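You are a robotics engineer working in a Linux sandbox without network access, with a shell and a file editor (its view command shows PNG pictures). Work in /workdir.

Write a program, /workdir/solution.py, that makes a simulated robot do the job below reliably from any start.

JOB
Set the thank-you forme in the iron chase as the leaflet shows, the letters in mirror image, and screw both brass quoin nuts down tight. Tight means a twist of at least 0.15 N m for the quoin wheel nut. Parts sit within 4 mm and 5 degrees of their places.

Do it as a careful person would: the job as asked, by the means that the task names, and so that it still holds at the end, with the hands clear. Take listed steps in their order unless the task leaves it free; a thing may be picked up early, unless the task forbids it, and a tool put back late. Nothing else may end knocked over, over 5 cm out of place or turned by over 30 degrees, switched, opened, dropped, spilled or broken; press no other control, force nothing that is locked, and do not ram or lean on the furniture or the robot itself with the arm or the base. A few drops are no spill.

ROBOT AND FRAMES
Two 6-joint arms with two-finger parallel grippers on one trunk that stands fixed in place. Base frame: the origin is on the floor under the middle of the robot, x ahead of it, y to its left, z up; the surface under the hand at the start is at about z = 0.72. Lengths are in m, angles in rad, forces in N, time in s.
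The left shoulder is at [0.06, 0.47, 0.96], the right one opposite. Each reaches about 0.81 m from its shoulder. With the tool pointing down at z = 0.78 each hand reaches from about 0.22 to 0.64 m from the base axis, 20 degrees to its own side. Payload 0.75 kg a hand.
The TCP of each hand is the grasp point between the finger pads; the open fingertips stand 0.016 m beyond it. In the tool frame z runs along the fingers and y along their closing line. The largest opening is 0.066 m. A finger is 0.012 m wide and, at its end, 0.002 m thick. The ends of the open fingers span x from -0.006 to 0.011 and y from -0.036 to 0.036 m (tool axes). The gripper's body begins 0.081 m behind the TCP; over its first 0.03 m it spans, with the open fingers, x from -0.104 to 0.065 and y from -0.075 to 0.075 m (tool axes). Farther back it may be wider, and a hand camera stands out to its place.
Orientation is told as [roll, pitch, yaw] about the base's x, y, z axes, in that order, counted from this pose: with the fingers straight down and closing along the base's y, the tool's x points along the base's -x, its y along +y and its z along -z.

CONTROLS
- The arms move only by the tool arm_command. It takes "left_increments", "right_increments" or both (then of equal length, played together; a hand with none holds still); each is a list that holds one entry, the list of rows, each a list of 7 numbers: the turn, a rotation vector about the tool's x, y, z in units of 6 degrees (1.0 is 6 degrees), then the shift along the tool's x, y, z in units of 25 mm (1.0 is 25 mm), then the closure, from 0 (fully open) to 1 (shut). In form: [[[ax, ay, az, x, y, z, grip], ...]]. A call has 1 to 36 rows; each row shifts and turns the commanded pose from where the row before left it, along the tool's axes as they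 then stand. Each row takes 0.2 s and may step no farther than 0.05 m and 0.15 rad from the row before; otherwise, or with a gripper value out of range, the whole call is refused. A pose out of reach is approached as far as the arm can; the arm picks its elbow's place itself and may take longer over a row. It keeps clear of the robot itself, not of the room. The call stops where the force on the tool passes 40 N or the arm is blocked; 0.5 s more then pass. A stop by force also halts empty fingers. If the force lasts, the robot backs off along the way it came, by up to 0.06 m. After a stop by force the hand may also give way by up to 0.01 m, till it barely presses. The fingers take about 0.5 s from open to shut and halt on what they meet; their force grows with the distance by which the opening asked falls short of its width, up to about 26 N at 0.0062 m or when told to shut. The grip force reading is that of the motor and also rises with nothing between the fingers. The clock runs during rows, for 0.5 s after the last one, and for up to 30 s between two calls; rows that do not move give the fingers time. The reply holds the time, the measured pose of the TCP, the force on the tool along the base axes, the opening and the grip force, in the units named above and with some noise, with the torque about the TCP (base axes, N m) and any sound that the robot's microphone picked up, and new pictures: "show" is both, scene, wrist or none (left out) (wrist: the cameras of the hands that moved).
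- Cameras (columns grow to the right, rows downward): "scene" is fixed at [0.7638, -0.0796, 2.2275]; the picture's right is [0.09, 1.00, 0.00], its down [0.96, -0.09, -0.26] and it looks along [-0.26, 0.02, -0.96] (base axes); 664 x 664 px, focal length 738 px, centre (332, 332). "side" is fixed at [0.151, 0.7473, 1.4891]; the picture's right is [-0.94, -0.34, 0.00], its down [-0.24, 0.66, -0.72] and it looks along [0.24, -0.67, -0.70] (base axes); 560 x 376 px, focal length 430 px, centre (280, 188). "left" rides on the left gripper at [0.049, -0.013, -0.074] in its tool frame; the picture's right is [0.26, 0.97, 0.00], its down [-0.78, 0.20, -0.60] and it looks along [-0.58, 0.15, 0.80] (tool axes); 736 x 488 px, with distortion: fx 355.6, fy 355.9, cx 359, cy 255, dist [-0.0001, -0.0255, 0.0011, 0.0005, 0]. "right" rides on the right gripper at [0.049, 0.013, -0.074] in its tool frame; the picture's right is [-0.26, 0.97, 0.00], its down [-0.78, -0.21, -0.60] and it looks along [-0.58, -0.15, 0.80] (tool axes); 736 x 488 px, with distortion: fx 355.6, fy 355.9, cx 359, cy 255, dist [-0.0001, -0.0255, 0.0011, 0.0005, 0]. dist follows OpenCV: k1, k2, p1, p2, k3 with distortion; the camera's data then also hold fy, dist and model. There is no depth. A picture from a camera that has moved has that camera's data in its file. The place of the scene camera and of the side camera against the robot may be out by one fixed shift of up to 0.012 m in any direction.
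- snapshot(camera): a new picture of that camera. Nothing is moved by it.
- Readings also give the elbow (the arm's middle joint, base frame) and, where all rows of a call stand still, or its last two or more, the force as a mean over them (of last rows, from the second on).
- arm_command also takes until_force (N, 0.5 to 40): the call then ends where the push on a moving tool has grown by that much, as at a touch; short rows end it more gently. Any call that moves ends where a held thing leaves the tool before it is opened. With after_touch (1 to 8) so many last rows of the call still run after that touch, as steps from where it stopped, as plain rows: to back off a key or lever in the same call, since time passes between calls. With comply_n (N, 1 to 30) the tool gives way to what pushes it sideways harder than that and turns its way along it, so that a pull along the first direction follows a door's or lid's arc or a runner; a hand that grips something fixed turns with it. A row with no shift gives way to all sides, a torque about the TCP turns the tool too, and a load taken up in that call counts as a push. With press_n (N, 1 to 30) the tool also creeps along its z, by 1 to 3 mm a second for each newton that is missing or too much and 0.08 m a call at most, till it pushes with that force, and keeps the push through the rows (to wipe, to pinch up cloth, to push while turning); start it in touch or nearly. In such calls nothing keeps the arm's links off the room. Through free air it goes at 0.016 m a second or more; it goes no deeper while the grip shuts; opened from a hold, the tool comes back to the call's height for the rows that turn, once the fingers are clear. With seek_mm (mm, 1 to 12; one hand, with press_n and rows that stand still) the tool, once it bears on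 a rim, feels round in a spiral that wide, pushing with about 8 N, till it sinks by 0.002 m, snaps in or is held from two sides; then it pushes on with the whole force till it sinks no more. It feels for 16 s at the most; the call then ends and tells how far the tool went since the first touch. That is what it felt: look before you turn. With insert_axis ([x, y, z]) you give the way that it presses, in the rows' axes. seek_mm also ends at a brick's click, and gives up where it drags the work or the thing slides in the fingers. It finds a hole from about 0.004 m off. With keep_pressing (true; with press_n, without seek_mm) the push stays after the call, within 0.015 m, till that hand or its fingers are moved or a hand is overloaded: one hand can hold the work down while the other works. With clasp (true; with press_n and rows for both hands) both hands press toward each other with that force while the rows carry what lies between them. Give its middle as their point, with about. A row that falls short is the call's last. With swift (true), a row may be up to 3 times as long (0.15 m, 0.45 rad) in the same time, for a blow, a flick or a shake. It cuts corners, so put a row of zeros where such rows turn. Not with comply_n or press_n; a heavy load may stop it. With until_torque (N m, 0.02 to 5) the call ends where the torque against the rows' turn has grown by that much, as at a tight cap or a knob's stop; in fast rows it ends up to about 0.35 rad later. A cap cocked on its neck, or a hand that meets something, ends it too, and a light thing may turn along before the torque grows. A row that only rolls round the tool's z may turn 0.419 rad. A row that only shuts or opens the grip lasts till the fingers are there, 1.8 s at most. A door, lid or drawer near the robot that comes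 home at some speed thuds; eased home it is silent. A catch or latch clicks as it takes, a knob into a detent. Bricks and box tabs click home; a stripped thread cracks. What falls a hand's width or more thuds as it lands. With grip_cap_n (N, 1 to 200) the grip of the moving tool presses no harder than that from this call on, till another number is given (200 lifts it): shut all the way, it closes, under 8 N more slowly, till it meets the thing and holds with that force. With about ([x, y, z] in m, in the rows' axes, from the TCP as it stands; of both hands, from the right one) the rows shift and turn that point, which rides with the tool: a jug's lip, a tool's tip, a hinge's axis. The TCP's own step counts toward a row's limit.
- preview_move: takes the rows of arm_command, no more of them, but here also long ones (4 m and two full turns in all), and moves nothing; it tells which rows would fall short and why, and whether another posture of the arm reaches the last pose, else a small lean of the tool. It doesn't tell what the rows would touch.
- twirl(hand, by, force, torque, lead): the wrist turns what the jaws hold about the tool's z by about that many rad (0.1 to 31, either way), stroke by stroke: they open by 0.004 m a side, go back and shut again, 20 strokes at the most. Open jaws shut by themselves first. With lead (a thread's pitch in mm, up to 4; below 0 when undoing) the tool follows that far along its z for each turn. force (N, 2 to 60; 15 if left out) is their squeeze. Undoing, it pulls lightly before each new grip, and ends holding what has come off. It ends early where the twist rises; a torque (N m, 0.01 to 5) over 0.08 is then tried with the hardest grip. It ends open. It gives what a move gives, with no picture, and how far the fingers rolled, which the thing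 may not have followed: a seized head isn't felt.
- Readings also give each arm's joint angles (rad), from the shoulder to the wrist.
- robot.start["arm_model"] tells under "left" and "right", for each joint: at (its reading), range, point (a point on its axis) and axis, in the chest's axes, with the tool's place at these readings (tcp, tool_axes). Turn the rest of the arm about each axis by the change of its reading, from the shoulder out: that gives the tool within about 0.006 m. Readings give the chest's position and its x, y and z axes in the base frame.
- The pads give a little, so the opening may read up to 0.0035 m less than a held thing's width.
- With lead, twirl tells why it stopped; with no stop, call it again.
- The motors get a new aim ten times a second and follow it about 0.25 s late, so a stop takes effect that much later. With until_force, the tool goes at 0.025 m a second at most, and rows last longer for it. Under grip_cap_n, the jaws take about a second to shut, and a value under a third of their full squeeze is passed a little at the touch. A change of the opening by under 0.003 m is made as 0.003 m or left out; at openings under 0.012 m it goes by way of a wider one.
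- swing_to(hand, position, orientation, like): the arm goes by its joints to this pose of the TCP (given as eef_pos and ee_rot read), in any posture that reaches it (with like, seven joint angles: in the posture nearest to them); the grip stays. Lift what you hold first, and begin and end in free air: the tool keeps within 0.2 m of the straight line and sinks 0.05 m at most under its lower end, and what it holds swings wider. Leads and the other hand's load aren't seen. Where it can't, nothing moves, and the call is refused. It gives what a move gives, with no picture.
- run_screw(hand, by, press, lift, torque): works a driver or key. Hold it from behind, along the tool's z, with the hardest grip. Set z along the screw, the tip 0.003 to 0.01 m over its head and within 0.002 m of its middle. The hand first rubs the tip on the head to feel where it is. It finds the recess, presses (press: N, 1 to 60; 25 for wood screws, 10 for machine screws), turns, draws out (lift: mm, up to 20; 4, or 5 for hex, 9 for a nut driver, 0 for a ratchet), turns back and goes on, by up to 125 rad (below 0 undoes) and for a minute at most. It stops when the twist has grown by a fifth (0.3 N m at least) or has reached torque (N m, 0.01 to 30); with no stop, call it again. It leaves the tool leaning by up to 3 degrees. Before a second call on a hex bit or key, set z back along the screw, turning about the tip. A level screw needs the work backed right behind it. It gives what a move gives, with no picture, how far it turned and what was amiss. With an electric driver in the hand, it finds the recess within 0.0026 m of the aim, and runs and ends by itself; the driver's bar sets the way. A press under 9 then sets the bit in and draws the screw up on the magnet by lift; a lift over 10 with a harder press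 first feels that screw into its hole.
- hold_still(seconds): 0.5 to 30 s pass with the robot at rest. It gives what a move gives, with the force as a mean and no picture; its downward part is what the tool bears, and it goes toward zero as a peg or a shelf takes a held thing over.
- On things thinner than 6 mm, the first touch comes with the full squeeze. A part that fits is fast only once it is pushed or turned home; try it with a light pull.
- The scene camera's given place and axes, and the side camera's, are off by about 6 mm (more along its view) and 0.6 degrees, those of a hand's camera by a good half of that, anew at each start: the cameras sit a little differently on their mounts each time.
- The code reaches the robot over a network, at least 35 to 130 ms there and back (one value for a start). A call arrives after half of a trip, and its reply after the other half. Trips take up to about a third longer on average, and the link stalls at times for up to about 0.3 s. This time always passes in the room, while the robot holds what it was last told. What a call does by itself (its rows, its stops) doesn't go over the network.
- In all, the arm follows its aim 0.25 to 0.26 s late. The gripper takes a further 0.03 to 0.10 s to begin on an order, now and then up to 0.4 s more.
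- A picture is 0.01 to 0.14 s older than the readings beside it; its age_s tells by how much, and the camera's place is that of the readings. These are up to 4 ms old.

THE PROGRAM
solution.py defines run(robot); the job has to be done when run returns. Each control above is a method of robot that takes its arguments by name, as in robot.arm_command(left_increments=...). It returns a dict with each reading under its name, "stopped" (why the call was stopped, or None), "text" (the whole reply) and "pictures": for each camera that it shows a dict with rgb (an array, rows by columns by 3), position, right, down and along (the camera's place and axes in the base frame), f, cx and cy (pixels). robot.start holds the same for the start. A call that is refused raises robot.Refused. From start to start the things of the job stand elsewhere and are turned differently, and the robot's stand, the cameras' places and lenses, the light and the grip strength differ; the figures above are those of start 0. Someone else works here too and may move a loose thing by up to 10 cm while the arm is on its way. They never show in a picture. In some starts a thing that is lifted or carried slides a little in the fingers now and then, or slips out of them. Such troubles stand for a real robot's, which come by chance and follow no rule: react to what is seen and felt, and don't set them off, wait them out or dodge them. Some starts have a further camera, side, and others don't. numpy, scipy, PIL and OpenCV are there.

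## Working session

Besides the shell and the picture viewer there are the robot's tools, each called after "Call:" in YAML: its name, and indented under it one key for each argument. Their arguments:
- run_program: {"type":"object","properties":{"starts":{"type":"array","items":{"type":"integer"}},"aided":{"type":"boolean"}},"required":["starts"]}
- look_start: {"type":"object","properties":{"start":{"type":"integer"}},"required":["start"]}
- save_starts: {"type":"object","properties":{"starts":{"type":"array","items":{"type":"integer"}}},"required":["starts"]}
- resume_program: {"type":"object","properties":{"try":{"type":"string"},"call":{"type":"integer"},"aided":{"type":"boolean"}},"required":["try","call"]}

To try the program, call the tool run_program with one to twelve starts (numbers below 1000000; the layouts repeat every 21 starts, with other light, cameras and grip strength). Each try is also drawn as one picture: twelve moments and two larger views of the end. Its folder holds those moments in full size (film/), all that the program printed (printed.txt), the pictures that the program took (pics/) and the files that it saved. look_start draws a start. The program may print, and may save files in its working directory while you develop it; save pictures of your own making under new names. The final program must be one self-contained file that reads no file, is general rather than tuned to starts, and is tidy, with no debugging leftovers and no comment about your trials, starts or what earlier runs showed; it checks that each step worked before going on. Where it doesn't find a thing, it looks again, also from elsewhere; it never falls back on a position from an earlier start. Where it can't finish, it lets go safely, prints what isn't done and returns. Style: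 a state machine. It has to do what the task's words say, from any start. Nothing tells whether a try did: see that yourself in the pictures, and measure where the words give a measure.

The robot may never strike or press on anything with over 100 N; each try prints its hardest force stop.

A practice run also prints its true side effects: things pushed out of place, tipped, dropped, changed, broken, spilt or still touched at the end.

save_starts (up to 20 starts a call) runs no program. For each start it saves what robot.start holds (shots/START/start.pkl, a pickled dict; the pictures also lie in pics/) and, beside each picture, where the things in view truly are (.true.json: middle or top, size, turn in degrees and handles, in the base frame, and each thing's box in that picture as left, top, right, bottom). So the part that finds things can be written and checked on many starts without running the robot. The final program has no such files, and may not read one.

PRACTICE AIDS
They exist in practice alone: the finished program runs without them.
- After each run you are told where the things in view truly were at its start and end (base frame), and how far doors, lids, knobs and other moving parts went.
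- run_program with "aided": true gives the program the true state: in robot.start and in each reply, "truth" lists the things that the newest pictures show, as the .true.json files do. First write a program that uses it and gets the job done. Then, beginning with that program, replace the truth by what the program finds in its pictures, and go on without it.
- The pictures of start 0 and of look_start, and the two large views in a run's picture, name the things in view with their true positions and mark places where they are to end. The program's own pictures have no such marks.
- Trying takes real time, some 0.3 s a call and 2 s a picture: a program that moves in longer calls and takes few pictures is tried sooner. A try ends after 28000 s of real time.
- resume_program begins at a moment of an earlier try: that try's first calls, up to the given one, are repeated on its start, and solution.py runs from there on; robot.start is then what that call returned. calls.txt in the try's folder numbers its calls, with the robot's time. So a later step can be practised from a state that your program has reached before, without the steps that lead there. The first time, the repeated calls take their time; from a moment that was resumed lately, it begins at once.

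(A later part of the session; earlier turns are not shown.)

```bash
cd /workdir; ls; ls src dev runs; wc -l src/*.py; cat src/00_head.py src/10_geometry.py src/20_kinematics.py
```

```text
dev
pics
runs
shots
solution.py
src
start0
tmp
dev:
arm0.py
base0.py
build.py
common.py
core.py
exp1.py
fake.py
hook.py
kin.py
sfm.py
t1.py
t10.py
t11.py
t12.py
t13.py
t14.py
t15.py
t16.py
t17.py
t18.py
t19.py
t2.py
t20.py
t21.py
t3.py
t4.py
t5.py
t6.py
t7.py
t8.py
t9.py
viz.py

runs:
002_start0
003_start0
004_start0
004_start1
005_start0
005_start2
005_start5
007_start0
007_start10
007_start12
007_start19
007_start3
007_start8
008_start0
008_start10
008_start19

src:
00_head.py
10_geometry.py
20_kinematics.py
30_sight.py
40_arm.py
50_chase.py
60_parts.py
65_leaflet.py
70_room.py
75_forme.py
80_plans.py
   14 src/00_head.py
  101 src/10_geometry.py
   71 src/20_kinematics.py
  212 src/30_sight.py
  207 src/40_arm.py
  107 src/50_chase.py
  204 src/60_parts.py
   26 src/65_leaflet.py
  112 src/70_room.py
   27 src/75_forme.py
  190 src/80_plans.py
 1271 total
"""Sets the thank-you forme in the chase and screws both quoin nuts down.

Lengths are in mm, angles in rad, poses are 4 x 4 matrices in the base frame.
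A part's frame lies in the middle of its underside, with x along its length.
The chase's frame lies in the middle of its bed, x away from the robot.
"""
import itertools
from dataclasses import dataclass

import cv2
import numpy as np
from scipy import ndimage
from scipy.optimize import least_squares
from scipy.spatial.transform import Rotation
# ---------------------------------------------------------------- geometry

def turn(axis, angle):
    """Rotation about axis 0, 1 or 2; the angle may be an array."""
    angle = np.asarray(angle, float)
    out = np.tile(np.eye(4), angle.shape + (1, 1))
    i, j = (axis + 1) % 3, (axis + 2) % 3
    out[..., i, i] = out[..., j, j] = np.cos(angle)
    out[..., j, i] = np.sin(angle)
    out[..., i, j] = -np.sin(angle)
    return out


def shift(x, y, z):
    """Translation; the lengths may be arrays."""
    offset = np.stack(np.broadcast_arrays(x, y, z), -1)
    out = np.tile(np.eye(4), offset.shape[:-1] + (1, 1))
    out[..., :3, 3] = offset
    return out


def level(x, y, z, yaw):
    return shift(x, y, z) @ turn(2, yaw)


def frame(rotation, position):
    out = np.eye(4)
    out[:3, :3], out[:3, 3] = rotation, position
    return out


def twist(vector):
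    """Pose from a translation and a rotation vector."""
    return frame(Rotation.from_rotvec(vector[3:]).as_matrix(), vector[:3])


def untwist(pose):
    return np.r_[pose[:3, 3], Rotation.from_matrix(pose[:3, :3]).as_rotvec()]


def inverse(pose):
    return np.linalg.inv(pose)


def moved(pose, points):
    return points @ np.swapaxes(pose[..., :3, :3], -1, -2) + pose[..., None, :3, 3]


def origin(pose):
    return pose[..., :3, 3]


def heading(pose):
    return np.arctan2(-pose[..., 0, 1], pose[..., 1, 1])


def wrap(angle, period=2 * np.pi):
    return (angle + period / 2) % period - period / 2


def length(vectors):
    return np.linalg.norm(vectors, axis=-1)


def grid(*axes):
    """All combinations of the axes' values, one array for each axis."""
    return [a.ravel() for a in np.meshgrid(*axes, indexing="ij")]


def span(reach, step):
    """Values from -reach to reach that include zero."""
    return np.arange(-round(reach / step), round(reach / step) + 1) * float(step)


@dataclass
class Box:
    """A box that stands on the origin of its pose."""
    pose: np.ndarray
    size: tuple

    def local(self, points):
        return moved(inverse(self.pose), points) - [0, 0, self.size[2] / 2]

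    def distance(self, points):
        beyond = np.abs(self.local(points)) - np.array(self.size) / 2
        return length(np.maximum(beyond, 0)) + np.minimum(beyond.max(-1), 0)

    def crossed(self, eye, points):
        """Where the lines from the eye to the points enter the box: 0 at the eye, 1 at the point."""
        start = self.local(eye[None])
        way = self.local(points) - start + 1e-9
        half = np.sign(way) * self.size / 2
        enter, leave = ((-half - start) / way).max(-1), ((half - start) / way).min(-1)
        return np.where((enter < leave) & (leave > 0), enter, np.inf)

    def surface(self, step):
        """Points on the box's edges."""
        ticks = [np.linspace(-s / 2, s / 2, int(s / step) + 2) for s in self.size]
        points = np.stack(grid(*ticks), -1)
        on_faces = np.isclose(np.abs(points), np.array(self.size) / 2).sum(1)
        return moved(self.pose, points[on_faces >= 2] + [0, 0, self.size[2] / 2])
# -------------------------------------------------------------- kinematics

SHOULDERS = {"left": np.array([60.0, 470.0, 960.0]), "right": np.array([60.0, -470.0, 960.0])}
UPPER_ARM = (59.55, 300.0)
FOREARM = 300.0
HAND = 199.7
JOINT_LOW = np.array([-3.054, -1.815, 0.38, -3.054, 0.2, -3.054])
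JOINT_HIGH = np.array([3.054, 1.2217, 3.106, 3.054, 2.199, 3.054])
DOWN = turn(1, np.pi)
FULL_OPENING = 66.0
TIP = np.array([3.2, 0.0, 16.25])


def forward(side, joints):
    """Pose of the tool for the joint angles."""
    q = np.moveaxis(np.asarray(joints), -1, 0)
    return (shift(*SHOULDERS[side]) @ turn(2, q[0]) @ turn(1, q[1]) @ shift(UPPER_ARM[0], 0, UPPER_ARM[1])
            @ turn(1, q[2] - np.pi / 2) @ shift(FOREARM, 0, 0) @ turn(0, q[3]) @ turn(1, q[4])
            @ turn(0, q[5]) @ shift(HAND, 0, 0) @ turn(1, np.pi / 2))


def wrist_of(side, pose):
    return origin(pose) - HAND * pose[..., :3, 2] - SHOULDERS[side]


def backward(side, pose):
    """Joint angles for a tool pose, elbow up; out of reach, the elbow comes out straight."""
    wrist = wrist_of(side, pose)
    upper, crook, far = np.hypot(*UPPER_ARM), np.arctan2(*UPPER_ARM), length(wrist)
    waist = np.arctan2(wrist[..., 1], wrist[..., 0])
    shoulder = (np.arccos(wrist[..., 2] / far) - crook
                - np.arccos(np.clip((upper ** 2 + far ** 2 - FOREARM ** 2) / (2 * upper * far), -1, 1)))
    elbow = np.pi + crook - np.arccos(np.clip((upper ** 2 + FOREARM ** 2 - far ** 2) / (2 * upper * FOREARM), -1, 1))
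    rest = turn(1, np.pi / 2 - shoulder - elbow) @ turn(2, -waist) @ pose @ turn(1, -np.pi / 2)
    return np.stack([waist, shoulder, elbow, np.arctan2(rest[..., 1, 0], -rest[..., 2, 0]),
                     np.arccos(np.clip(rest[..., 0, 0], -1, 1)), np.arctan2(rest[..., 0, 1], rest[..., 0, 2])], -1)


def hand_pose(x, y, z, yaw, lean=0.0, roll=0.0):
    """Tool pose with the fingertips at a point, pointing down but for a lean towards yaw and a roll about it."""
    return level(x, y, z, yaw) @ turn(1, -np.asarray(lean)) @ turn(0, roll) @ DOWN @ shift(*-TIP)


def tip_of(pose):
    return origin(pose @ shift(*TIP))


def raised(pose, height):
    return shift(0, 0, height) @ pose


def sweep(side, start, end, steps, bulge=0.0):
    """Poses from start to end with the wrist on an arc about the shoulder and the hand turning about the vertical."""
    keys = []
    for pose in (start, end):
        wrist = wrist_of(side, pose)
        waist = np.arctan2(wrist[1], wrist[0])
        roll, pitch, yaw = Rotation.from_matrix((pose @ DOWN)[:3, :3]).as_euler("xyz")
        keys.append(np.array([waist, length(wrist[:2]), tip_of(pose)[2], wrap(yaw - waist), pitch, roll]))
    waist, radius, height, yaw, pitch, roll = (keys[0] + np.outer(steps, keys[1] - keys[0])).T
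    x, y, _ = SHOULDERS[side]
    radius += bulge * np.sin(np.pi * steps)
    poses = (level(x + radius * np.cos(waist), y + radius * np.sin(waist), 0, waist + yaw)
             @ turn(1, pitch) @ turn(0, roll) @ DOWN @ shift(0, 0, HAND))
    return raised(poses, height - tip_of(poses)[:, 2])


def straight(start, end, steps):
    """Poses from start to end with the tool on a straight line."""
    change = untwist(inverse(start) @ end)
    return np.array([start @ twist(change * step) for step in steps])
```

```bash
cd /workdir; cat src/30_sight.py src/40_arm.py
```

```text
# ------------------------------------------------------------------- sight

BRIGHT = np.array([1.0, 1.0, 1.0]) / 3
YELLOW = np.array([0.0, 1.0, -1.0])
RED = np.array([1.0, -1.25, 0.25])
GREEN = np.array([0.0, 1.3, -0.5])


@dataclass
class Outline:
    """Points on edges; across each edge, going outward, the colour rises along contrast."""
    points: np.ndarray
    along: np.ndarray
    outward: np.ndarray
    contrast: np.ndarray
    either_way: np.ndarray

    def __getitem__(self, keep):
        return Outline(*(field[keep] for field in vars(self).values()))

    def __add__(self, other):
        return Outline(*(np.concatenate(pair) for pair in zip(vars(self).values(), vars(other).values())))

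    def placed(self, pose):
        rotation = pose[:3, :3].T
        return Outline(moved(pose, self.points), self.along @ rotation, self.outward @ rotation,
                       self.contrast, self.either_way)

    def faces(self, eye):
        return ((eye - self.points) * self.outward).sum(1) > 0

    def silhouette(self, eye, depth):
        """The outline of a prism with this top rim: its foot where the wall is in view."""
        return Outline(self.points - np.outer(self.faces(eye), [0, 0, depth]), self.along, self.outward,
                       self.contrast, self.either_way)


def rim(corners, z, step, contrast, either_way=False):
    """Outline of a level polygon, counter-clockwise about its inside."""
    corners = np.c_[corners, np.full(len(corners), z)]
    corners = corners[length(corners - np.roll(corners, 1, 0)) > 0]
    points, along = [], []
    for start, end in zip(corners, np.roll(corners, -1, 0)):
        count = max(1, round(length(end - start) / step))
        points.append(start + np.outer((np.arange(count) + 0.5) / count, end - start))
        along.append(np.tile((end - start) / length(end - start), (count, 1)))
    points, along = np.concatenate(points), np.concatenate(along)
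    return Outline(points, along, np.cross(along, [0, 0, 1]), np.tile(contrast, (len(points), 1)),
                   np.full(len(points), either_way))


def rectangle(long, wide):
    return np.array([[1, 1], [-1, 1], [-1, -1], [1, -1]]) * [long / 2, wide / 2]


def circle(diameter, count):
    angles = np.arange(count) * 2 * np.pi / count
    return np.c_[np.cos(angles), np.sin(angles)] * diameter / 2 / np.cos(np.pi / count)


class View:
    """A picture and the pose of its camera (right, down, along)."""

    def __init__(self, picture, pose=None):
        axes = np.array([picture["right"], picture["down"], picture["along"]]).T
        self.pose = frame(axes, np.array(picture["position"]) * 1000) if pose is None else pose
        self.rgb = cv2.GaussianBlur(picture["rgb"].astype(np.float32), (0, 0), 0.7)
        self.focal = np.array([picture["f"], picture.get("fy", picture["f"])])
        self.centre = np.array([picture["cx"], picture["cy"]])
        self.distortion = picture.get("dist", np.zeros(5))
        self.free = np.zeros(self.rgb.shape[:2], np.uint8)
        self.free[3:-3, 3:-3] = 1

    @property
    def eye(self):
        return origin(self.pose)

    def project(self, points):
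        local = (points - self.eye) @ self.pose[:3, :3]
        x, y = (local[..., i] / np.maximum(local[..., 2], 1.0) for i in (0, 1))
        k1, k2, p1, p2, k3 = self.distortion
        r2 = np.minimum(x * x + y * y, 2.0)
        gain = 1 + r2 * (k1 + r2 * (k2 + r2 * k3))
        bent = [x * gain + 2 * p1 * x * y + p2 * (r2 + 2 * x * x), y * gain + p1 * (r2 + 2 * y * y) + 2 * p2 * x * y]
        return np.clip(np.stack(bent, -1) * self.focal + self.centre, -9000, 9000)

    def rays(self, pixels):
        """Unit vectors through these pixels, in the camera's own frame."""
        plain = ((pixels - self.centre) / self.focal).reshape(-1, 1, 2)
        plain = cv2.undistortPoints(plain.astype(float), np.eye(3), np.array(self.distortion, float)).reshape(-1, 2)
        rays = np.c_[plain, np.ones(len(plain))]
        return (rays / length(rays)[:, None]).reshape(pixels.shape[:-1] + (3,))

    def on_level(self, pixels, z):
        """The points at height z that show at these pixels."""
        rays = self.rays(pixels) @ self.pose[:3, :3].T
        return self.eye + rays * ((z - self.eye[2]) / np.minimum(rays[..., 2], -1e-3))[..., None]

    def segments(self):
        """The ends of the long straight edges in the picture."""
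        grey = np.clip(20 * np.sqrt(self.rgb @ BRIGHT), 0, 255).astype(np.uint8)
        lines = cv2.createLineSegmentDetector().detect(grey)[0]
        ends = np.zeros((0, 2, 2)) if lines is None else lines.reshape(-1, 2, 2).astype(float)
        return ends[(length(ends[:, 0] - ends[:, 1]) > 30) & (self.sample(self.free, ends.mean(1)) > 0)]

    def hide(self, points, margin):
        """Blinds the view to the hull of these points."""
        hull = cv2.convexHull(np.round(self.project(points)).astype(np.int32))
        cv2.fillConvexPoly(self.free, hull, 0)
        cv2.polylines(self.free, [hull], True, 0, 2 * margin + 1)

    @staticmethod
    def sample(image, pixels):
        flat = pixels.reshape(-1, 2).astype(np.float32)
        rows = np.resize(flat, (len(flat) // 1024 + 1, 1024, 2))
        values = cv2.remap(image, rows, None, cv2.INTER_LINEAR).reshape((-1,) + image.shape[2:])
        return values[:len(flat)].reshape(pixels.shape[:-1] + image.shape[2:])

    def colours(self, points):
        return self.sample(self.rgb, self.project(points))

    def sees(self, points, blockers=()):
        seen = self.sample(self.free, self.project(points)) > 0
        for box in blockers:
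            seen &= box.crossed(self.eye, points) > 0.985
        return seen

    def normals(self, outline):
        """Where an outline lies in the picture, with its direction and its outward normal there."""
        pixels = self.project(outline.points)
        along = self.project(outline.points + 0.1 * outline.along) - pixels
        along /= length(along)[:, None] + 1e-12
        normal = along[:, ::-1] * [1, -1]
        outward = self.project(outline.points + 0.1 * outline.outward) - pixels
        return pixels, along, normal * np.sign((outward * normal).sum(1))[:, None]

    def edges(self, outline, reach):
        """For each point the strongest edge within reach (px): its pixel, its normal and whether it is clear."""
        pixels, along, normal = self.normals(outline)
        across = np.arange(-reach - 1, reach + 2)
        strips = (pixels[:, None, None] + across[:, None, None] * normal[:, None, None]
                  + np.arange(-2, 3)[:, None] * along[:, None, None])
        profile = (self.sample(self.rgb, strips).mean(2) * outline.contrast[:, None]).sum(2)
        slope = profile[:, 2:] - profile[:, :-2]
        slope = np.where(outline.either_way[:, None], np.abs(slope), slope)
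        slope *= self.sample(self.free, strips[:, 1:-1, 2])
        before, middle, after = slope[:, :-2], slope[:, 1:-1], slope[:, 2:]
        peaks = np.where((middle >= before) & (middle > after), middle, 0)
        best = (np.sqrt(np.maximum(peaks, 0)) * (1 - 0.5 * (across[2:-2] / reach) ** 2)).argmax(1)
        before, middle, after, peak = (a[np.arange(len(best)), best] for a in (before, middle, after, peaks))
        offset = across[2:-2][best] + np.clip(0.5 * (after - before) / (2 * middle - before - after + 1e-6), -1, 1)
        return pixels + offset[:, None] * normal, normal, peak > 2.5


@dataclass
class Fit:
    values: np.ndarray
    doubt: np.ndarray
    matched: int
    share: float
    pose: np.ndarray


def visible_outline(view, shape, pose, blockers=()):
    outline = shape(moved(inverse(pose), view.eye[None])[0])
    return outline[view.sees(moved(pose, outline.points), blockers)]


def fit(views, shape, poses_of, spread, reaches, start=None, blockers=()):
    """Finds the values for which the shape, at poses_of(values) in the views, lies on their edges.

    The values are taken to lie about spread from zero. Edges are sought within each of the reaches (px) in turn.
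    """
    spread = np.maximum(spread, 1e-6)
    values = np.zeros(len(spread)) if start is None else start
    prior = np.diag(1 / spread ** 2)

    def misses(trial):
        return np.concatenate([((view.project(moved(pose, points)) - pixels) * normal).sum(1)
                               for pose, (view, points, pixels, normal) in zip(poses_of(trial), matches)])

    for reach in reaches:
        matches, expected = [], 0
        for view, pose in zip(views, poses_of(values)):
            outline = visible_outline(view, shape, pose, blockers)
            pixels, normal, clear = view.edges(outline.placed(pose), reach)
            matches.append((view, outline.points[clear], pixels[clear], normal[clear]))
            expected += len(clear)
        errors = misses(values)
        slopes = np.array([(misses(values + nudge) - errors) / nudge.sum() for nudge in np.diag(spread / 1000)]).T
        for scale in (reach, reach / 1.5, reach / 2, reach / 3):
            weighted = slopes.T / (1 + (errors / scale) ** 2) ** 2
            information = weighted @ slopes + prior
            step = -np.linalg.solve(information, weighted @ errors + prior @ values)
            values, errors = values + step, errors + slopes @ step
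    matched = int((np.abs(errors) < reaches[-1] / 3).sum())
    return Fit(values, np.sqrt(np.diag(np.linalg.inv(information))), matched, matched / max(expected, 1),
               poses_of(values)[0])


def fit_pose(views, shape, guess, spread, reaches=(8, 5, 3, 3), blockers=()):
    """Fits a pose that lies within about spread of the guess, along and about the guess's own axes."""
    return fit(views, shape, lambda values: [guess @ twist(values)] * len(views), np.array(spread, float), reaches,
               blockers=blockers)


def edge_scores(view, outline, poses, aside):
    """How well an outline meets edges in the view at each of the poses, by the colours so far to its sides."""
    outside, inside = (view.project(moved(poses, outline.points + way * outline.outward)) for way in (aside, -aside))
    rise = ((view.sample(view.rgb, outside) - view.sample(view.rgb, inside)) * outline.contrast).sum(-1)
    rise = np.where(outline.either_way, np.abs(rise), rise)
    return (np.tanh(rise / 20) * view.sample(view.free, outside) * view.sample(view.free, inside)).mean(-1)
# -------------------------------------------------------------------- arms

CAMERA_MOUNTS = {"left": twist([49.22, -12.87, -73.51, -0.5439, -0.4184, 1.2644]),
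                 "right": twist([49.21, 12.86, -74.18, -0.4482, -0.5825, 1.7592])}
# By how much each joint trails its aim: a fixed part, and a part for each unit of weight on it.
JOINT_SAG = np.array([[0.0, -5.4, 0.0, 0.0, 0.0, 0.0], [0.0, 6.3, 8.0, 26.0, 26.0, 0.0]]) / 1000
JOINT_FRICTION = np.array([[2.2, 1.1, 2.0, 2.5, 3.5, 2.8], [0.0, 5.7, 6.0, 0.0, 0.0, 0.0]]) / 1000
ROW_TURN, ROW_SHIFT, ROWS_PER_CALL = np.radians(6), 25.0, 36


def finger_section(back):
    """A finger's cross section this far behind its end: x from and to, y from and to beyond half the opening."""
    return -1.7 - 0.36 * back, 8.1 + 0.2 * back, 0.0, 2.3 + 0.43 * back


def both_fingers(points, opening):
    points = np.asarray(points) + [0, opening / 2, 0]
    return [points, points * [1, -1, 1]]


def finger_outline(opening):
    """The edges of both fingers that a hand's camera sees against the table."""
    lines = [((6.6, 0, 16.25), (-0.2, 0, 16.25), (0, -1, 1), 5), ((-2.7, 0.28, 13.44), (-22.9, 5.85, -42.8), (0, -1, 0), 14),
             ((8.5, 3.18, 14.07), (16.1, 19.44, -23.6), (0, 1, 1), 12)]
    points = np.concatenate([np.linspace(start, end, count) for start, end, _, count in lines])
    along = np.concatenate([np.tile(np.subtract(end, start), (count, 1)) for start, end, _, count in lines])
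    outward = np.concatenate([np.tile(way, (count, 1)) for _, _, way, count in lines])
    return Outline(np.concatenate(both_fingers(points, opening)), np.concatenate(both_fingers(along, 0)) / 10,
                   np.concatenate(both_fingers(outward, 0)), np.tile(BRIGHT, (2 * len(points), 1)),
                   np.zeros(2 * len(points), bool))


def finger_hulls(opening):
    taper = [(8.1, 0, 16.3), (-1.7, 0, 16.3), (8.1, 2.3, 16.3), (-1.7, 2.3, 16.3), (-30.4, 7.9, -64), (-30.4, 30, -64),
             (24.3, 7.9, -64), (21.1, 30, -48)]
    knuckle = [(24 * np.cos(a), y, 24 * np.sin(a) - 62) for a in np.linspace(0, 2, 8) for y in (6, 27)]
    return both_fingers(taper, opening) + both_fingers(knuckle, opening)


def finger_points(opening, backs=(0, 2, 4, 6.5, 9, 12, 15, 18, 22, 27, 35, 45)):
    """Points on both fingers, in the tool's frame."""
    points = []
    for back in backs:
        x0, x1, y0, y1 = finger_section(back)
        points += [(x, y, TIP[2] - back) for x in np.linspace(x0, x1, 4) for y in (y0, y1)]
        points += [(x, y1 / 2, TIP[2] - back) for x in (x0, x1)]
    return np.concatenate(both_fingers(points, opening))


BODY_POINTS = np.concatenate([Box(shift(-19.5, 0, -111), (169, 150, 30)).surface(25),
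                              Box(shift(49, 0, -90), (44, 70, 22)).surface(25),
                              Box(shift(0, 0, -60), (60, 120, 22)).surface(30),
                              Box(shift(0, 0, -220), (90, 90, 100)).surface(50)])


def eased(start, end, speed):
    """Steps from 0 to 1 for a move between two poses at about speed mm a row, slow at both ends."""
    change = untwist(inverse(start) @ end)
    count = int(max(length(change[:3]) / speed, length(change[3:]) / 0.11)) + 2
    steps = np.arange(1, count + 1) / count
    return steps - 0.5 * np.sin(2 * np.pi * steps) / (2 * np.pi)


def weight_on(joints):
    """How hard the arm's own weight bears on each joint."""
    def height(q):
        elbow = (UPPER_ARM[1] * np.cos(q[..., 1]) - UPPER_ARM[0] * np.sin(q[..., 1])) / FOREARM
        return 2 * elbow + np.cos(q[..., 1] + q[..., 2]) + 0.3 * forward("left", q)[..., 2, 2]

    return (height(joints[..., None, :] + 1e-4 * np.eye(6)) - height(joints)[..., None]) / 1e-4


class Setback(Exception):
    """A step did not work out."""


class Arm:
    """One arm. Its poses are true ones: the readings, corrected by what its camera has shown.

    The errors hold in every posture; the drift is what is left of them just where the arm is.
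    """

    def __init__(self, robot, side):
        self.robot, self.side = robot, side
        self.errors, self.drift = np.zeros(8), np.eye(4)
        self.mount = CAMERA_MOUNTS[side]
        self.trim = np.zeros((2, 6))
        self.read(robot.start)
        self.aim, self.asked_opening = self.reading, self.opening
        self.blank = None
        self.load, self.in_hand = None, None
        self.parked = False

    def read(self, reply):
        self.reply = reply
        rotation = Rotation.from_euler("xyz", reply[self.side + "_ee_rot"]).as_matrix() @ DOWN[:3, :3]
        self.reading = frame(rotation, np.array(reply[self.side + "_eef_pos"]) * 1000)
        self.joints = backward(self.side, self.reading)
        self.opening = reply[self.side + "_grip_width"] * 1000
        self.force = np.array(reply.get(self.side + "_mean force", reply[self.side + "_contact_force"]))

    @property
    def pose(self):
        return self.drift @ forward(self.side, self.joints + self.errors[:6])

    def joints_for(self, poses):
        return backward(self.side, inverse(self.drift) @ poses) - self.errors[:6]

    def camera(self, joints, errors):
        """The camera's pose for errors in the six joints and in its own tilt about the fingertips."""
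        tilt = shift(*TIP) @ turn(0, errors[..., 6]) @ turn(1, errors[..., 7]) @ shift(*-TIP)
        return forward(self.side, joints + errors[..., :6]) @ tilt @ self.mount

    def slack(self, poses):
        """How far the joints stay from their limits in these poses."""
        joints = self.joints_for(poses)
        return np.minimum(joints - JOINT_LOW, JOINT_HIGH - joints).min(-1)

    def lead(self, joints, ways):
        """How far the aims must lie beyond these joint angles, for joints that go up (1), down (-1) or stay (0)."""
        weight = weight_on(joints)
        return (JOINT_SAG[0] + JOINT_SAG[1] * weight + ways * (JOINT_FRICTION[0] + JOINT_FRICTION[1] * np.abs(weight))
                + self.trim.mean(0) + ways * (self.trim[1] - self.trim[0]) / 2)

    def anchor(self):
        """Makes the pose that the rows count from a known one."""
        aim = forward(self.side, self.joints + self.lead(self.joints, 0))
        self.read(self.robot.swing_to(hand=self.side, position=(origin(aim) / 1000).tolist(),
                                      orientation=Rotation.from_matrix((aim @ DOWN)[:3, :3]).as_euler("xyz").tolist(),
                                      like=list(self.reply[self.side + "_joint angles"])))
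        self.aim = aim

    def send(self, aims, **options):
        """Plays joint aims, one row each, with more rows wherever a step would be too long."""
        rows, last = [], backward(self.side, self.aim)
        for aim in np.clip(aims, JOINT_LOW + 0.002, JOINT_HIGH - 0.002):
            step = untwist(inverse(self.aim) @ forward(self.side, aim))
            count = int(max(length(step[:3]) / 45, length(step[3:]) / 0.135)) + 1
            for pose in forward(self.side, np.linspace(last, aim, count + 1)[1:]):
                step = untwist(inverse(self.aim) @ pose)
                rows.append([*(step[3:] / ROW_TURN).tolist(), *(step[:3] / ROW_SHIFT).tolist(),
                             float(np.clip(1 - self.asked_opening / FULL_OPENING, 0, 1))])
                self.aim = pose
            last = aim
        for first in range(0, len(rows), ROWS_PER_CALL):
            final = first + ROWS_PER_CALL >= len(rows)
            self.read(self.robot.arm_command(**{self.side + "_increments": [rows[first:first + ROWS_PER_CALL]]},
                                             **(options if final else {})))
            if self.reply["stopped"]:
                self.aim = self.reading
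                raise Setback(self.reply["stopped"])

    def stay(self, rows=1, **options):
        self.send(np.tile(backward(self.side, self.aim), (rows, 1)), **options)

    def follow(self, poses, free=True, rest=0, **options):
        """Runs along the poses, each joint's aim leading by its friction. Moves through free air trim that lead."""
        path = np.vstack([self.joints, self.joints_for(poses)])
        pace = np.diff(path, axis=0) * min(len(poses), 8)
        ways = np.sign(pace) * (np.abs(pace) > 0.0012)
        aims = np.vstack([path[0] + self.lead(path[0], ways[0]), path[1:] + self.lead(path[1:], ways)])
        self.send(np.vstack([aims] + [aims[-1]] * rest), **options)
        if free:
            left = np.clip(path[-1] - self.joints, -0.006, 0.006)
            self.trim = np.clip(self.trim + 0.3 * left * [ways[-1] < 0, ways[-1] > 0], -0.012, 0.012)

    def glide(self, end, speed=10, **options):
        self.follow(straight(self.pose, end, eased(self.pose, end, speed)), **options)

    def miss(self, target):
        """How far the fingertips are from a pose, with its turn counted at 100 mm."""
        return max(length(tip_of(self.pose) - tip_of(target)), 100 * length(untwist(inverse(self.pose) @ target)[3:]))

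    def settle(self, target, within, tries=5):
        for _ in range(tries):
            if self.miss(target) > within:
                self.follow(target[None])

    def grip(self, opening):
        self.asked_opening = opening
        self.stay(3)

    def picture(self):
        self.stay(show="wrist")
        return self.reply["pictures"][self.side]

    def view_of(self, picture):
        view = View(picture, self.drift @ self.camera(self.joints, self.errors))
        view.arm, view.joints = self, self.joints
        for hull in finger_hulls(self.opening):
            view.hide(moved(self.pose, hull), 4)
        return view

    def look(self):
        return self.view_of(self.picture())

    def find_mount(self, picture):
        """Finds the camera's place on the hand from a picture of the open fingers."""
        nominal = CAMERA_MOUNTS[self.side]
        outline = finger_outline(self.opening).placed(inverse(nominal))
        found = fit_pose([View(picture, np.eye(4))], lambda eye: outline, np.eye(4),
                         [3, 3, 3, 0.003, 0.003, 0.003], (40, 30, 20, 12, 8, 5, 3, 3))
        if found.share > 0.75:
            self.mount = nominal @ inverse(found.pose)
        self.blank = self.view_of(picture)
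        self.blank.pose = self.mount
        return found.share > 0.75
```

```bash
cd /workdir; cat src/50_chase.py src/60_parts.py src/65_leaflet.py
```

```text
# --------------------------------------------------------------- the chase

TABLE = 720.0
BED = 724.8
WALL = 14.0
INSIDE = (177.6, 204.2)
OUTSIDE = (209.6, 236.2)
PLATE = (226.0, 272.6)
FRAME_RIMS = rim(rectangle(*INSIDE)[::-1], WALL, 4, BRIGHT) + rim(rectangle(*OUTSIDE), WALL, 4, BRIGHT)
FRAME_BAND = rim(rectangle(*(np.add(INSIDE, OUTSIDE) / 2)), WALL, 10, BRIGHT)
STUDS = ((-75.0, 13.0), (0.0, -88.0))
STUD = (8.0, 8.0, 22.0)


def chase_shape(eye):
    """The chase's dark frame where it stands out against what lies behind it."""
    return FRAME_RIMS[~FRAME_RIMS.faces(eye)]


def frame_scores(view, poses):
    """How much the view looks like a dark frame at each of these poses, from 0 to 1."""
    samples = [view.project(moved(poses, FRAME_BAND.points + aside * FRAME_BAND.outward)) for aside in (0, 14, -22)]
    dark, outer, inner = (np.log(view.sample(view.rgb, pixels) @ BRIGHT + 8) for pixels in samples)
    free = np.prod([view.sample(view.free, pixels) for pixels in samples], 0)
    return (np.clip(np.minimum(outer, inner) - dark, -0.1, 0.3) * free).mean(1) / 0.3


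def find_chase(view):
    """The chase's rough pose from a view of the whole table, and how sure that is."""
    x, y = grid(500 + span(220, 5), span(300, 5))
    found = [(level(x, y, BED, yaw), frame_scores(view, level(x, y, BED, yaw))) for yaw in span(0.3, 0.06)]
    poses, scores = max(found, key=lambda pair: pair[1].max())
    return poses[scores.argmax()], scores.max()


class Calibration:
    """Finds the chase's pose and the arms' joint offsets from the hands' views of the chase."""
    CHASE_SPREAD = [25, 25, 0.02]
    ERROR_SPREAD = [0.016, 0.007, 0.007, 0.05, 0.05, 0.05, 0.004, 0.004]

    def __init__(self, rough):
        self.rough = rough
        self.spread = np.array(self.CHASE_SPREAD + 2 * self.ERROR_SPREAD)
        self.values = np.zeros(len(self.spread))
        self.views = []

    def chase_at(self, values):
        return self.rough @ level(values[..., 0], values[..., 1], 0, values[..., 2])

    @staticmethod
    def columns(arm):
        return slice(3, 11) if arm.side == "left" else slice(11, 19)

    def seen_at(self, view, values):
        """Where the chase would show in a view that was taken with other offsets."""
        camera = view.arm.camera(view.joints, values[..., self.columns(view.arm)])
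        return view.pose @ inverse(camera) @ self.chase_at(values)

    def square_up(self, views):
        """Offsets for which the straight edges round the chase run along its sides."""
        planes = []
        for view in views:
            ends = view.segments()
            near = np.abs(moved(inverse(self.rough), view.on_level(ends.mean(1), BED))[:, :2]) < np.add(OUTSIDE, 90) / 2
            rays = view.rays(ends[near.all(1)])
            planes.append(np.cross(rays[:, 0], rays[:, 1]))

        def misses(change):
            sides = [(inverse(view.pose) @ self.seen_at(view, self.values + change * self.spread))[:3, :2] for view in views]
            return np.concatenate([np.abs(plane @ side).min(1) / 0.002 for plane, side in zip(planes, sides)] + [change])

        change = np.zeros(len(self.values))
        for scale in (10, 4, 1.5):
            change = least_squares(misses, change, loss="cauchy", f_scale=scale, max_nfev=15).x
        return self.values + change * self.spread

    def slide(self, views, values):
        """The chase shifted to where the views show its frame best."""
        trials = np.tile(values, (31 * 31, 1))
        trials[:, :2] = np.stack(grid(span(45, 3), span(45, 3)), -1)
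        return trials[sum(frame_scores(view, self.seen_at(view, trials)) for view in views).argmax()]

    def refine(self, views, values):
        return fit(views, chase_shape, lambda trial: [self.seen_at(view, trial) for view in views],
                   self.spread, (16, 12, 9, 7, 5, 4, 4), values)

    def merged(self, views, values):
        """Values that come nearest to these for the new views and to the present ones for the earlier views."""
        wanted = ([(view, inverse(self.seen_at(view, values))) for view in views]
                  + [(view, inverse(self.seen_at(view, self.values))) for view in self.views])

        def misses(scaled):
            return np.concatenate([untwist(back @ self.seen_at(view, scaled * self.spread)) * [2, 2, 2, 200, 200, 200]
                                   for view, back in wanted] + [scaled])

        return least_squares(misses, values / self.spread, max_nfev=15).x * self.spread

    def add(self, views):
        """Takes in one arm's views and says whether they agree with the chase's shape."""
        found = self.refine(views, self.slide(views, self.square_up(views)))
        if found.share < 0.72 or found.matched < 30 * len(views):
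            return False
        self.found = self.refine(self.views + views, self.merged(views, found.values))
        self.views, self.values = self.views + views, self.found.values
        for view in self.views:
            view.arm.errors = self.values[self.columns(view.arm)]
        return True
# --------------------------------------------------------------- the parts

def mirrored(half):
    return np.r_[half, np.multiply(half, [-1, 1])[::-1]]


def half_turned(half):
    return np.r_[half, np.negative(half)]


def quartered(quarter):
    return mirrored(np.r_[quarter, np.multiply(quarter, [1, -1])[::-1]])


# For each block its width, then its face's outline and holes as seen from above: (right, up), clockwise.
GLYPHS = {
    "T": (25, mirrored([(10.5, 18.7), (10.5, 12.3), (3.2, 12.3), (3.2, -18.7)])),
    "H": (30, quartered([(6.6, 3.2), (6.6, 18.7), (12.9, 18.7)])),
    "A": (32, mirrored([(3.5, 18.6), (14.1, -18.6), (7.3, -18.6), (4.7, -10.3)]), mirrored([(0, 6.5), (3.1, -4.9)])),
    "N": (30, half_turned([(-13.2, 18.5), (-7, 18.5), (-7, -6.6), (6.4, 18.5), (13.2, 18.5)])),
    "K": (27, [(-11.5, 18.6), (-4.8, 18.6), (5.3, 3), (5.3, 18.6), (11.5, 18.6), (11.5, -18.6), (5.3, -18.6), (5.3, -3), (1.9, -3),
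               (-4.8, -18.6), (-11.5, -18.6), (-2.3, 3.5)]),
    "Y": (28, mirrored([(0, 6.3), (5.2, 18.7), (12.1, 18.7), (3.2, -2.8), (3.2, -18.7)])),
    "O": (31, quartered([(0, 18.6), (6.9, 16.8), (12.3, 11.2), (14, 0)]),
          quartered([(0, 12.3), (3.7, 11.2), (6.8, 8.1), (7.5, 0)])),
    "U": (29, mirrored([(0, -12.2), (3.3, -11.3), (5.5, -8.8), (6.3, -5.7), (6.3, 18.7), (12.6, 18.7), (12.6, -6.3), (10.8, -12.3),
                        (6.4, -16.8), (0, -18.6)])),
    "heart": (28, mirrored([(0, 7), (2.7, 9.2), (5.8, 10), (9.4, 9), (11.7, 6.1), (12.1, 2.7), (11, -0.1),
                            (0, -12.9)])),
    "E": (24, [(-10, 18.5), (10, 18.5), (10, -18.5), (-10, -18.5), (-10, -12.2), (3.7, -12.2), (3.7, -3.1), (-8, -3.1),
               (-8, 3.1), (3.7, 3.1), (3.7, 12.2), (-10, 12.2)]),
    "L": (23, [(3.1, 18.6), (9.2, 18.6), (9.2, -18.6), (-9.2, -18.6), (-9.2, -12.5), (3.1, -12.5)]),
}
STENCIL_STEP = 0.5
QUOIN_HOLE = 9.4
NUT_HOLE = 8.4


def stencil_of(*layers):
    """A picture (rows along x) of polygons, each painted with its value over the ones before."""
    half = int(max(length(np.array(polygon)).max() for polygon, _ in layers) / STENCIL_STEP) + 4
    image = np.zeros((2 * half + 1, 2 * half + 1), np.float32)
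    for polygon, value in layers:
        cv2.fillPoly(image, [np.round((polygon[:, ::-1] / STENCIL_STEP + half) * 16).astype(np.int32)], value, shift=4)
    return image


class Kind:
    """A kind of part: its size and edges, and a stencil that is 1 where it has its tint and -1 where it has not.

    A tint is the logarithm of red over green and of green over blue, less the table's; without one, dark counts.
    """

    def __init__(self, name, size, period, rims, tint, stencil, stencil_z):
        self.name, self.size, self.period, self.rims = name, size, period, rims
        self.tint, self.stencil, self.stencil_z = tint, stencil, stencil_z
        stride = max(2, len(stencil) // 60)
        inner = np.abs(cv2.blur(stencil, (3, 3))) > 0.99
        rows, columns = (axis * stride for axis in np.nonzero(inner[::stride, ::stride]))
        self.spots = np.c_[(np.c_[rows, columns] - len(stencil) // 2) * STENCIL_STEP, np.full(len(rows), stencil_z)]
        self.tinted = stencil[rows, columns] > 0

    def shape(self, eye):
        outlines = [outline.silhouette(eye, depth) for outline, depth in self.rims]
        return sum(outlines[1:], outlines[0])

    def kernel(self, yaw, step):
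        """The stencil, turned and coarsened, with weights that sum to 1 on the tint and to -1 off it."""
        middle, half = len(self.stencil) // 2, int(len(self.stencil) * STENCIL_STEP / step / 2) + 1
        warp = cv2.getRotationMatrix2D((middle, middle), np.degrees(yaw), STENCIL_STEP / step) + [0, 0, half - middle]
        kernel = cv2.warpAffine(cv2.blur(self.stencil, (3, 3)), warp, (2 * half + 1, 2 * half + 1))
        on, off = np.maximum(kernel, 0), np.maximum(-kernel, 0)
        return on / on.sum() - off / off.sum()


def block_kind(name, width, face, *holes):
    face, *holes = (np.array(polygon, float)[::-1, ::-1] * [1, -1] for polygon in (face, *holes))
    rims = [(rim(polygon, 23, 2, GREEN), 3) for polygon in [face] + [hole[::-1] for hole in holes]]
    stencil = stencil_of((rectangle(42, width), 1), (face, -1), *((hole, 1) for hole in holes))
    return Kind(name, (42, width, 23), np.pi if name in "HNO" else 2 * np.pi, rims, (0.235, 0.39), stencil, 22)


def bar_kind(name, long, wide, tint, contrast):
    stencil = stencil_of((rectangle(long + 24, wide + 24), -1), (rectangle(long + 8, wide + 8), 0),
                         (rectangle(long, wide), 1))
    return Kind(name, (long, wide, 14), np.pi, [(rim(rectangle(long, wide), 14, 3, -contrast), 14)], tint, stencil, 7)


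BLOCKS = {name: block_kind(name, *glyph) for name, glyph in GLYPHS.items()}
WIDE = bar_kind("wide furniture", 144, 27, (0.145, 0.27), YELLOW)
NARROW = bar_kind("narrow furniture", 150, 16, (0.23, 0.14), RED)
REGLET = bar_kind("reglet", 144, 12, (0.8, 0.05), RED)
QUOIN = Kind("quoin", (176, 26, 14), np.pi,
             [(rim(rectangle(176, 26), 14, 3, BRIGHT, True), 0), (rim(circle(QUOIN_HOLE, 24), 14, 2, BRIGHT), 0)], None,
             stencil_of((circle(24, 16), -1), (circle(13, 16), 0), (circle(8, 16), 1)), 14)
NUT = Kind("nut", (24, 24, 8), 0,
           [(rim(circle(24, 32), 8, 3, -YELLOW), 8), (rim(circle(NUT_HOLE, 16), 8, 2, YELLOW), 0)], (0.18, 0.6),
           stencil_of((circle(44, 16), -1), (circle(32, 16), 0), (circle(23, 16), 1), (circle(11, 16), -1)), 7)
KINDS = [*BLOCKS.values(), WIDE, NARROW, REGLET, QUOIN, NUT]


@dataclass(eq=False)
class Thing:
    kind: Kind
    pose: np.ndarray
    score: float = 0.0

    @property
    def box(self):
        return Box(self.pose, self.kind.size)

    def overlaps(self, other):
        """Whether the two cannot both be where they are taken to be."""
        def reaches(one, two):
            spine = np.outer(np.linspace(-0.5, 0.5, 21), [one.kind.size[0] - one.kind.size[1], 0, 0]) + [0, 0, 4]
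            return two.box.distance(moved(one.pose, spine)).min() < one.kind.size[1] / 4
        return reaches(self, other) or reaches(other, self)


class Spotter:
    """Finds the parts that lie on the table in one view."""
    STEP = 2.0

    def __init__(self, view, blockers):
        self.view, self.blockers = view, blockers
        x, y = np.meshgrid(np.arange(150, 820, 4 * self.STEP), np.arange(-760, 720, 4 * self.STEP), indexing="ij")
        points = np.stack([x, y, np.full_like(x, TABLE + 14)], -1)
        clear = self.clear(points.reshape(-1, 3)).reshape(x.shape)
        middle = clear & (np.abs(y) < 490)
        self.table = np.median(np.log(view.colours(points[middle if middle.sum() > 40 else y == 0]) + 10), 0)
        left, top, wide, high = cv2.boundingRect(clear.astype(np.uint8))
        steps = np.moveaxis(np.mgrid[:4 * high + 1, :4 * wide + 1, :1], 0, -1)[:, :, 0]
        self.points = points[top, left] * [1, 1, 0] + self.STEP * steps
        self.open = self.clear(self.points.reshape(-1, 3) + [0, 0, TABLE + 14]).reshape(steps.shape[:2])
        self.maps = {}

    def clear(self, points):
        """Whether these points are in view, near enough and seen steeply enough."""
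        way = self.view.eye - points
        return self.view.sees(points, self.blockers) & (length(way) < 450) & (way[:, 2] > 0.65 * length(way))

    def shades(self, points):
        """The tints (as complex numbers) and the lightness at these points."""
        red, green, blue = np.moveaxis(np.log(self.view.colours(points) + 10) - self.table, -1, 0)
        return red - green + 1j * (green - blue), green

    def tone(self, kind, points):
        """How far the colours at these points have the kind's tint, from 0 to 1; on a block, 0 is ink."""
        tints, lightness = self.shades(points)
        dark = np.clip(-lightness / 0.8, 0, 1)
        if kind.tint is None:
            return dark
        ratio = tints / complex(*kind.tint)
        tinted = np.minimum(np.abs(ratio), 1) * np.exp(-(np.angle(ratio) / 0.4) ** 2)
        return 0.5 + (tinted - dark * (1 - tinted) ** 0.5) / 2 if kind.name in BLOCKS else tinted

    def candidates(self, kind):
        """Rough poses at which the kind's stencil fits."""
        if kind.tint not in self.maps:
            tone = self.tone(kind, self.points + [0, 0, TABLE + kind.stencil_z])
            unknown = 0.5 if kind.name in BLOCKS else 0.2
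            self.maps[kind.tint] = np.where(self.open, tone, unknown).astype(np.float32)
        tone = self.maps[kind.tint]
        if (tone > 0.7).sum() < 4:
            return []
        yaws = [0.0] if kind in (QUOIN, NUT) else np.arange(0, kind.period - 0.01, np.pi / min(kind.size[0] // 2.3, 45))
        scores = np.array([cv2.filter2D(tone, -1, kind.kernel(yaw, self.STEP)) for yaw in yaws])
        best = scores.max(0)
        peaks = np.argwhere((best == ndimage.maximum_filter(best, 13)) & (best > 0.35))
        return [Thing(kind, level(*self.points[i, j, :2], TABLE, yaws[scores[:, i, j].argmax()]), best[i, j])
                for i, j in peaks]

    def on_bare_table(self, thing):
        ring = moved(thing.pose, rim(rectangle(*np.add(thing.kind.size[:2], 16)), 0, 4, BRIGHT).points)
        tints, lightness = self.shades(ring[self.view.sees(ring, self.blockers + [thing.box])])
        return ((np.abs(tints) < 0.17) & (lightness > -0.9)).sum() / max(len(tints), 1)

    def check(self, rough):
        """The thing with its edges fitted and a score from 0 to 1 for how well it matches."""
        kind, pose = rough.kind, rough.pose
        if kind is QUOIN:
            poses = pose @ turn(2, span(np.pi / 2, 0.015))
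            pose = poses[edge_scores(self.view, kind.rims[0][0], poses, 1.5).argmax()]
        spread = [3 if kind is QUOIN else kind.size[0] / 12, 3, 0, 0, 0, 0.08 if kind.period else 0]
        found = fit_pose([self.view], kind.shape, pose, spread, (7, 5, 4), self.blockers)
        thing, spots = Thing(kind, found.pose), moved(found.pose, kind.spots)
        clear, tone = self.clear(spots), self.tone(kind, spots)
        on, off = clear & kind.tinted, clear & ~kind.tinted
        in_view = self.clear(moved(found.pose, kind.rims[0][0].points)).mean()
        if min(in_view, on.sum() / kind.tinted.sum()) > (0.55 if kind.size[0] > 100 else 0.85) and off.any():
            thing.score = ((tone[on].mean() - tone[off].mean()) * found.share * (0.6 + 0.4 * in_view)
                           * min(1, self.on_bare_table(thing) / 0.7))
        return thing

    def things(self, least=0.35):
        rough = [thing for kind in KINDS for thing in self.candidates(kind)]
        rough = [thing for thing in rough if not any(
            other.kind.tint == thing.kind.tint and other.score > thing.score + 0.12
            and length(origin(other.pose - thing.pose)) < 25 for other in rough)]
        kept = []
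        for thing in sorted(map(self.check, rough), key=lambda thing: -thing.score):
            if thing.score > least and not any(thing.overlaps(other) for other in kept):
                kept.append(thing)
        return kept
# ------------------------------------------------------------- the leaflet

LEAFLET = (305.0, 420.0)
LEAFLET_LEAN = np.radians(30)
LEAFLET_FACE = turn(1, LEAFLET_LEAN - np.pi / 2)
TILTED_PANEL = np.array([(48, 42), (-36, 54), (-48, -45), (38, -66)])
PANELS = [TILTED_PANEL + middle for middle in ((202, 140), (198, 5), (198, -130), (57, 140), (74, 4))]
PANELS.append(rectangle(105, 122) + (72, -137))
LEAFLET_PRINT = sum((rim(panel, 0, 20, BRIGHT) for panel in PANELS[1:]), rim(PANELS[0], 0, 20, BRIGHT)).placed(LEAFLET_FACE)


def find_leaflet(view):
    """The pose of the middle of the leaflet's foot, by its six dark pictures, and how sure that is."""
    def best(poses, aside):
        scores = edge_scores(view, LEAFLET_PRINT, poses, aside)
        return poses[scores.argmax()], scores.max()

    x, y = grid(700 + span(168, 12), span(480, 12))
    pose, _ = max((best(level(x, y, TABLE, yaw), 10) for yaw in span(0.56, 0.07)), key=lambda pair: pair[1])
    x, y, yaw = grid(span(14, 2), span(14, 2), span(0.07, 0.01))
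    return best(pose @ level(x, y, 0, yaw), 4)


def leaflet_box(foot, width=LEAFLET[1] + 30):
    """The room that the leaflet and its stand take, with some to spare."""
    return Box(foot @ turn(1, LEAFLET_LEAN) @ shift(94, 0, -10), (200, width, LEAFLET[0] + 30))
```

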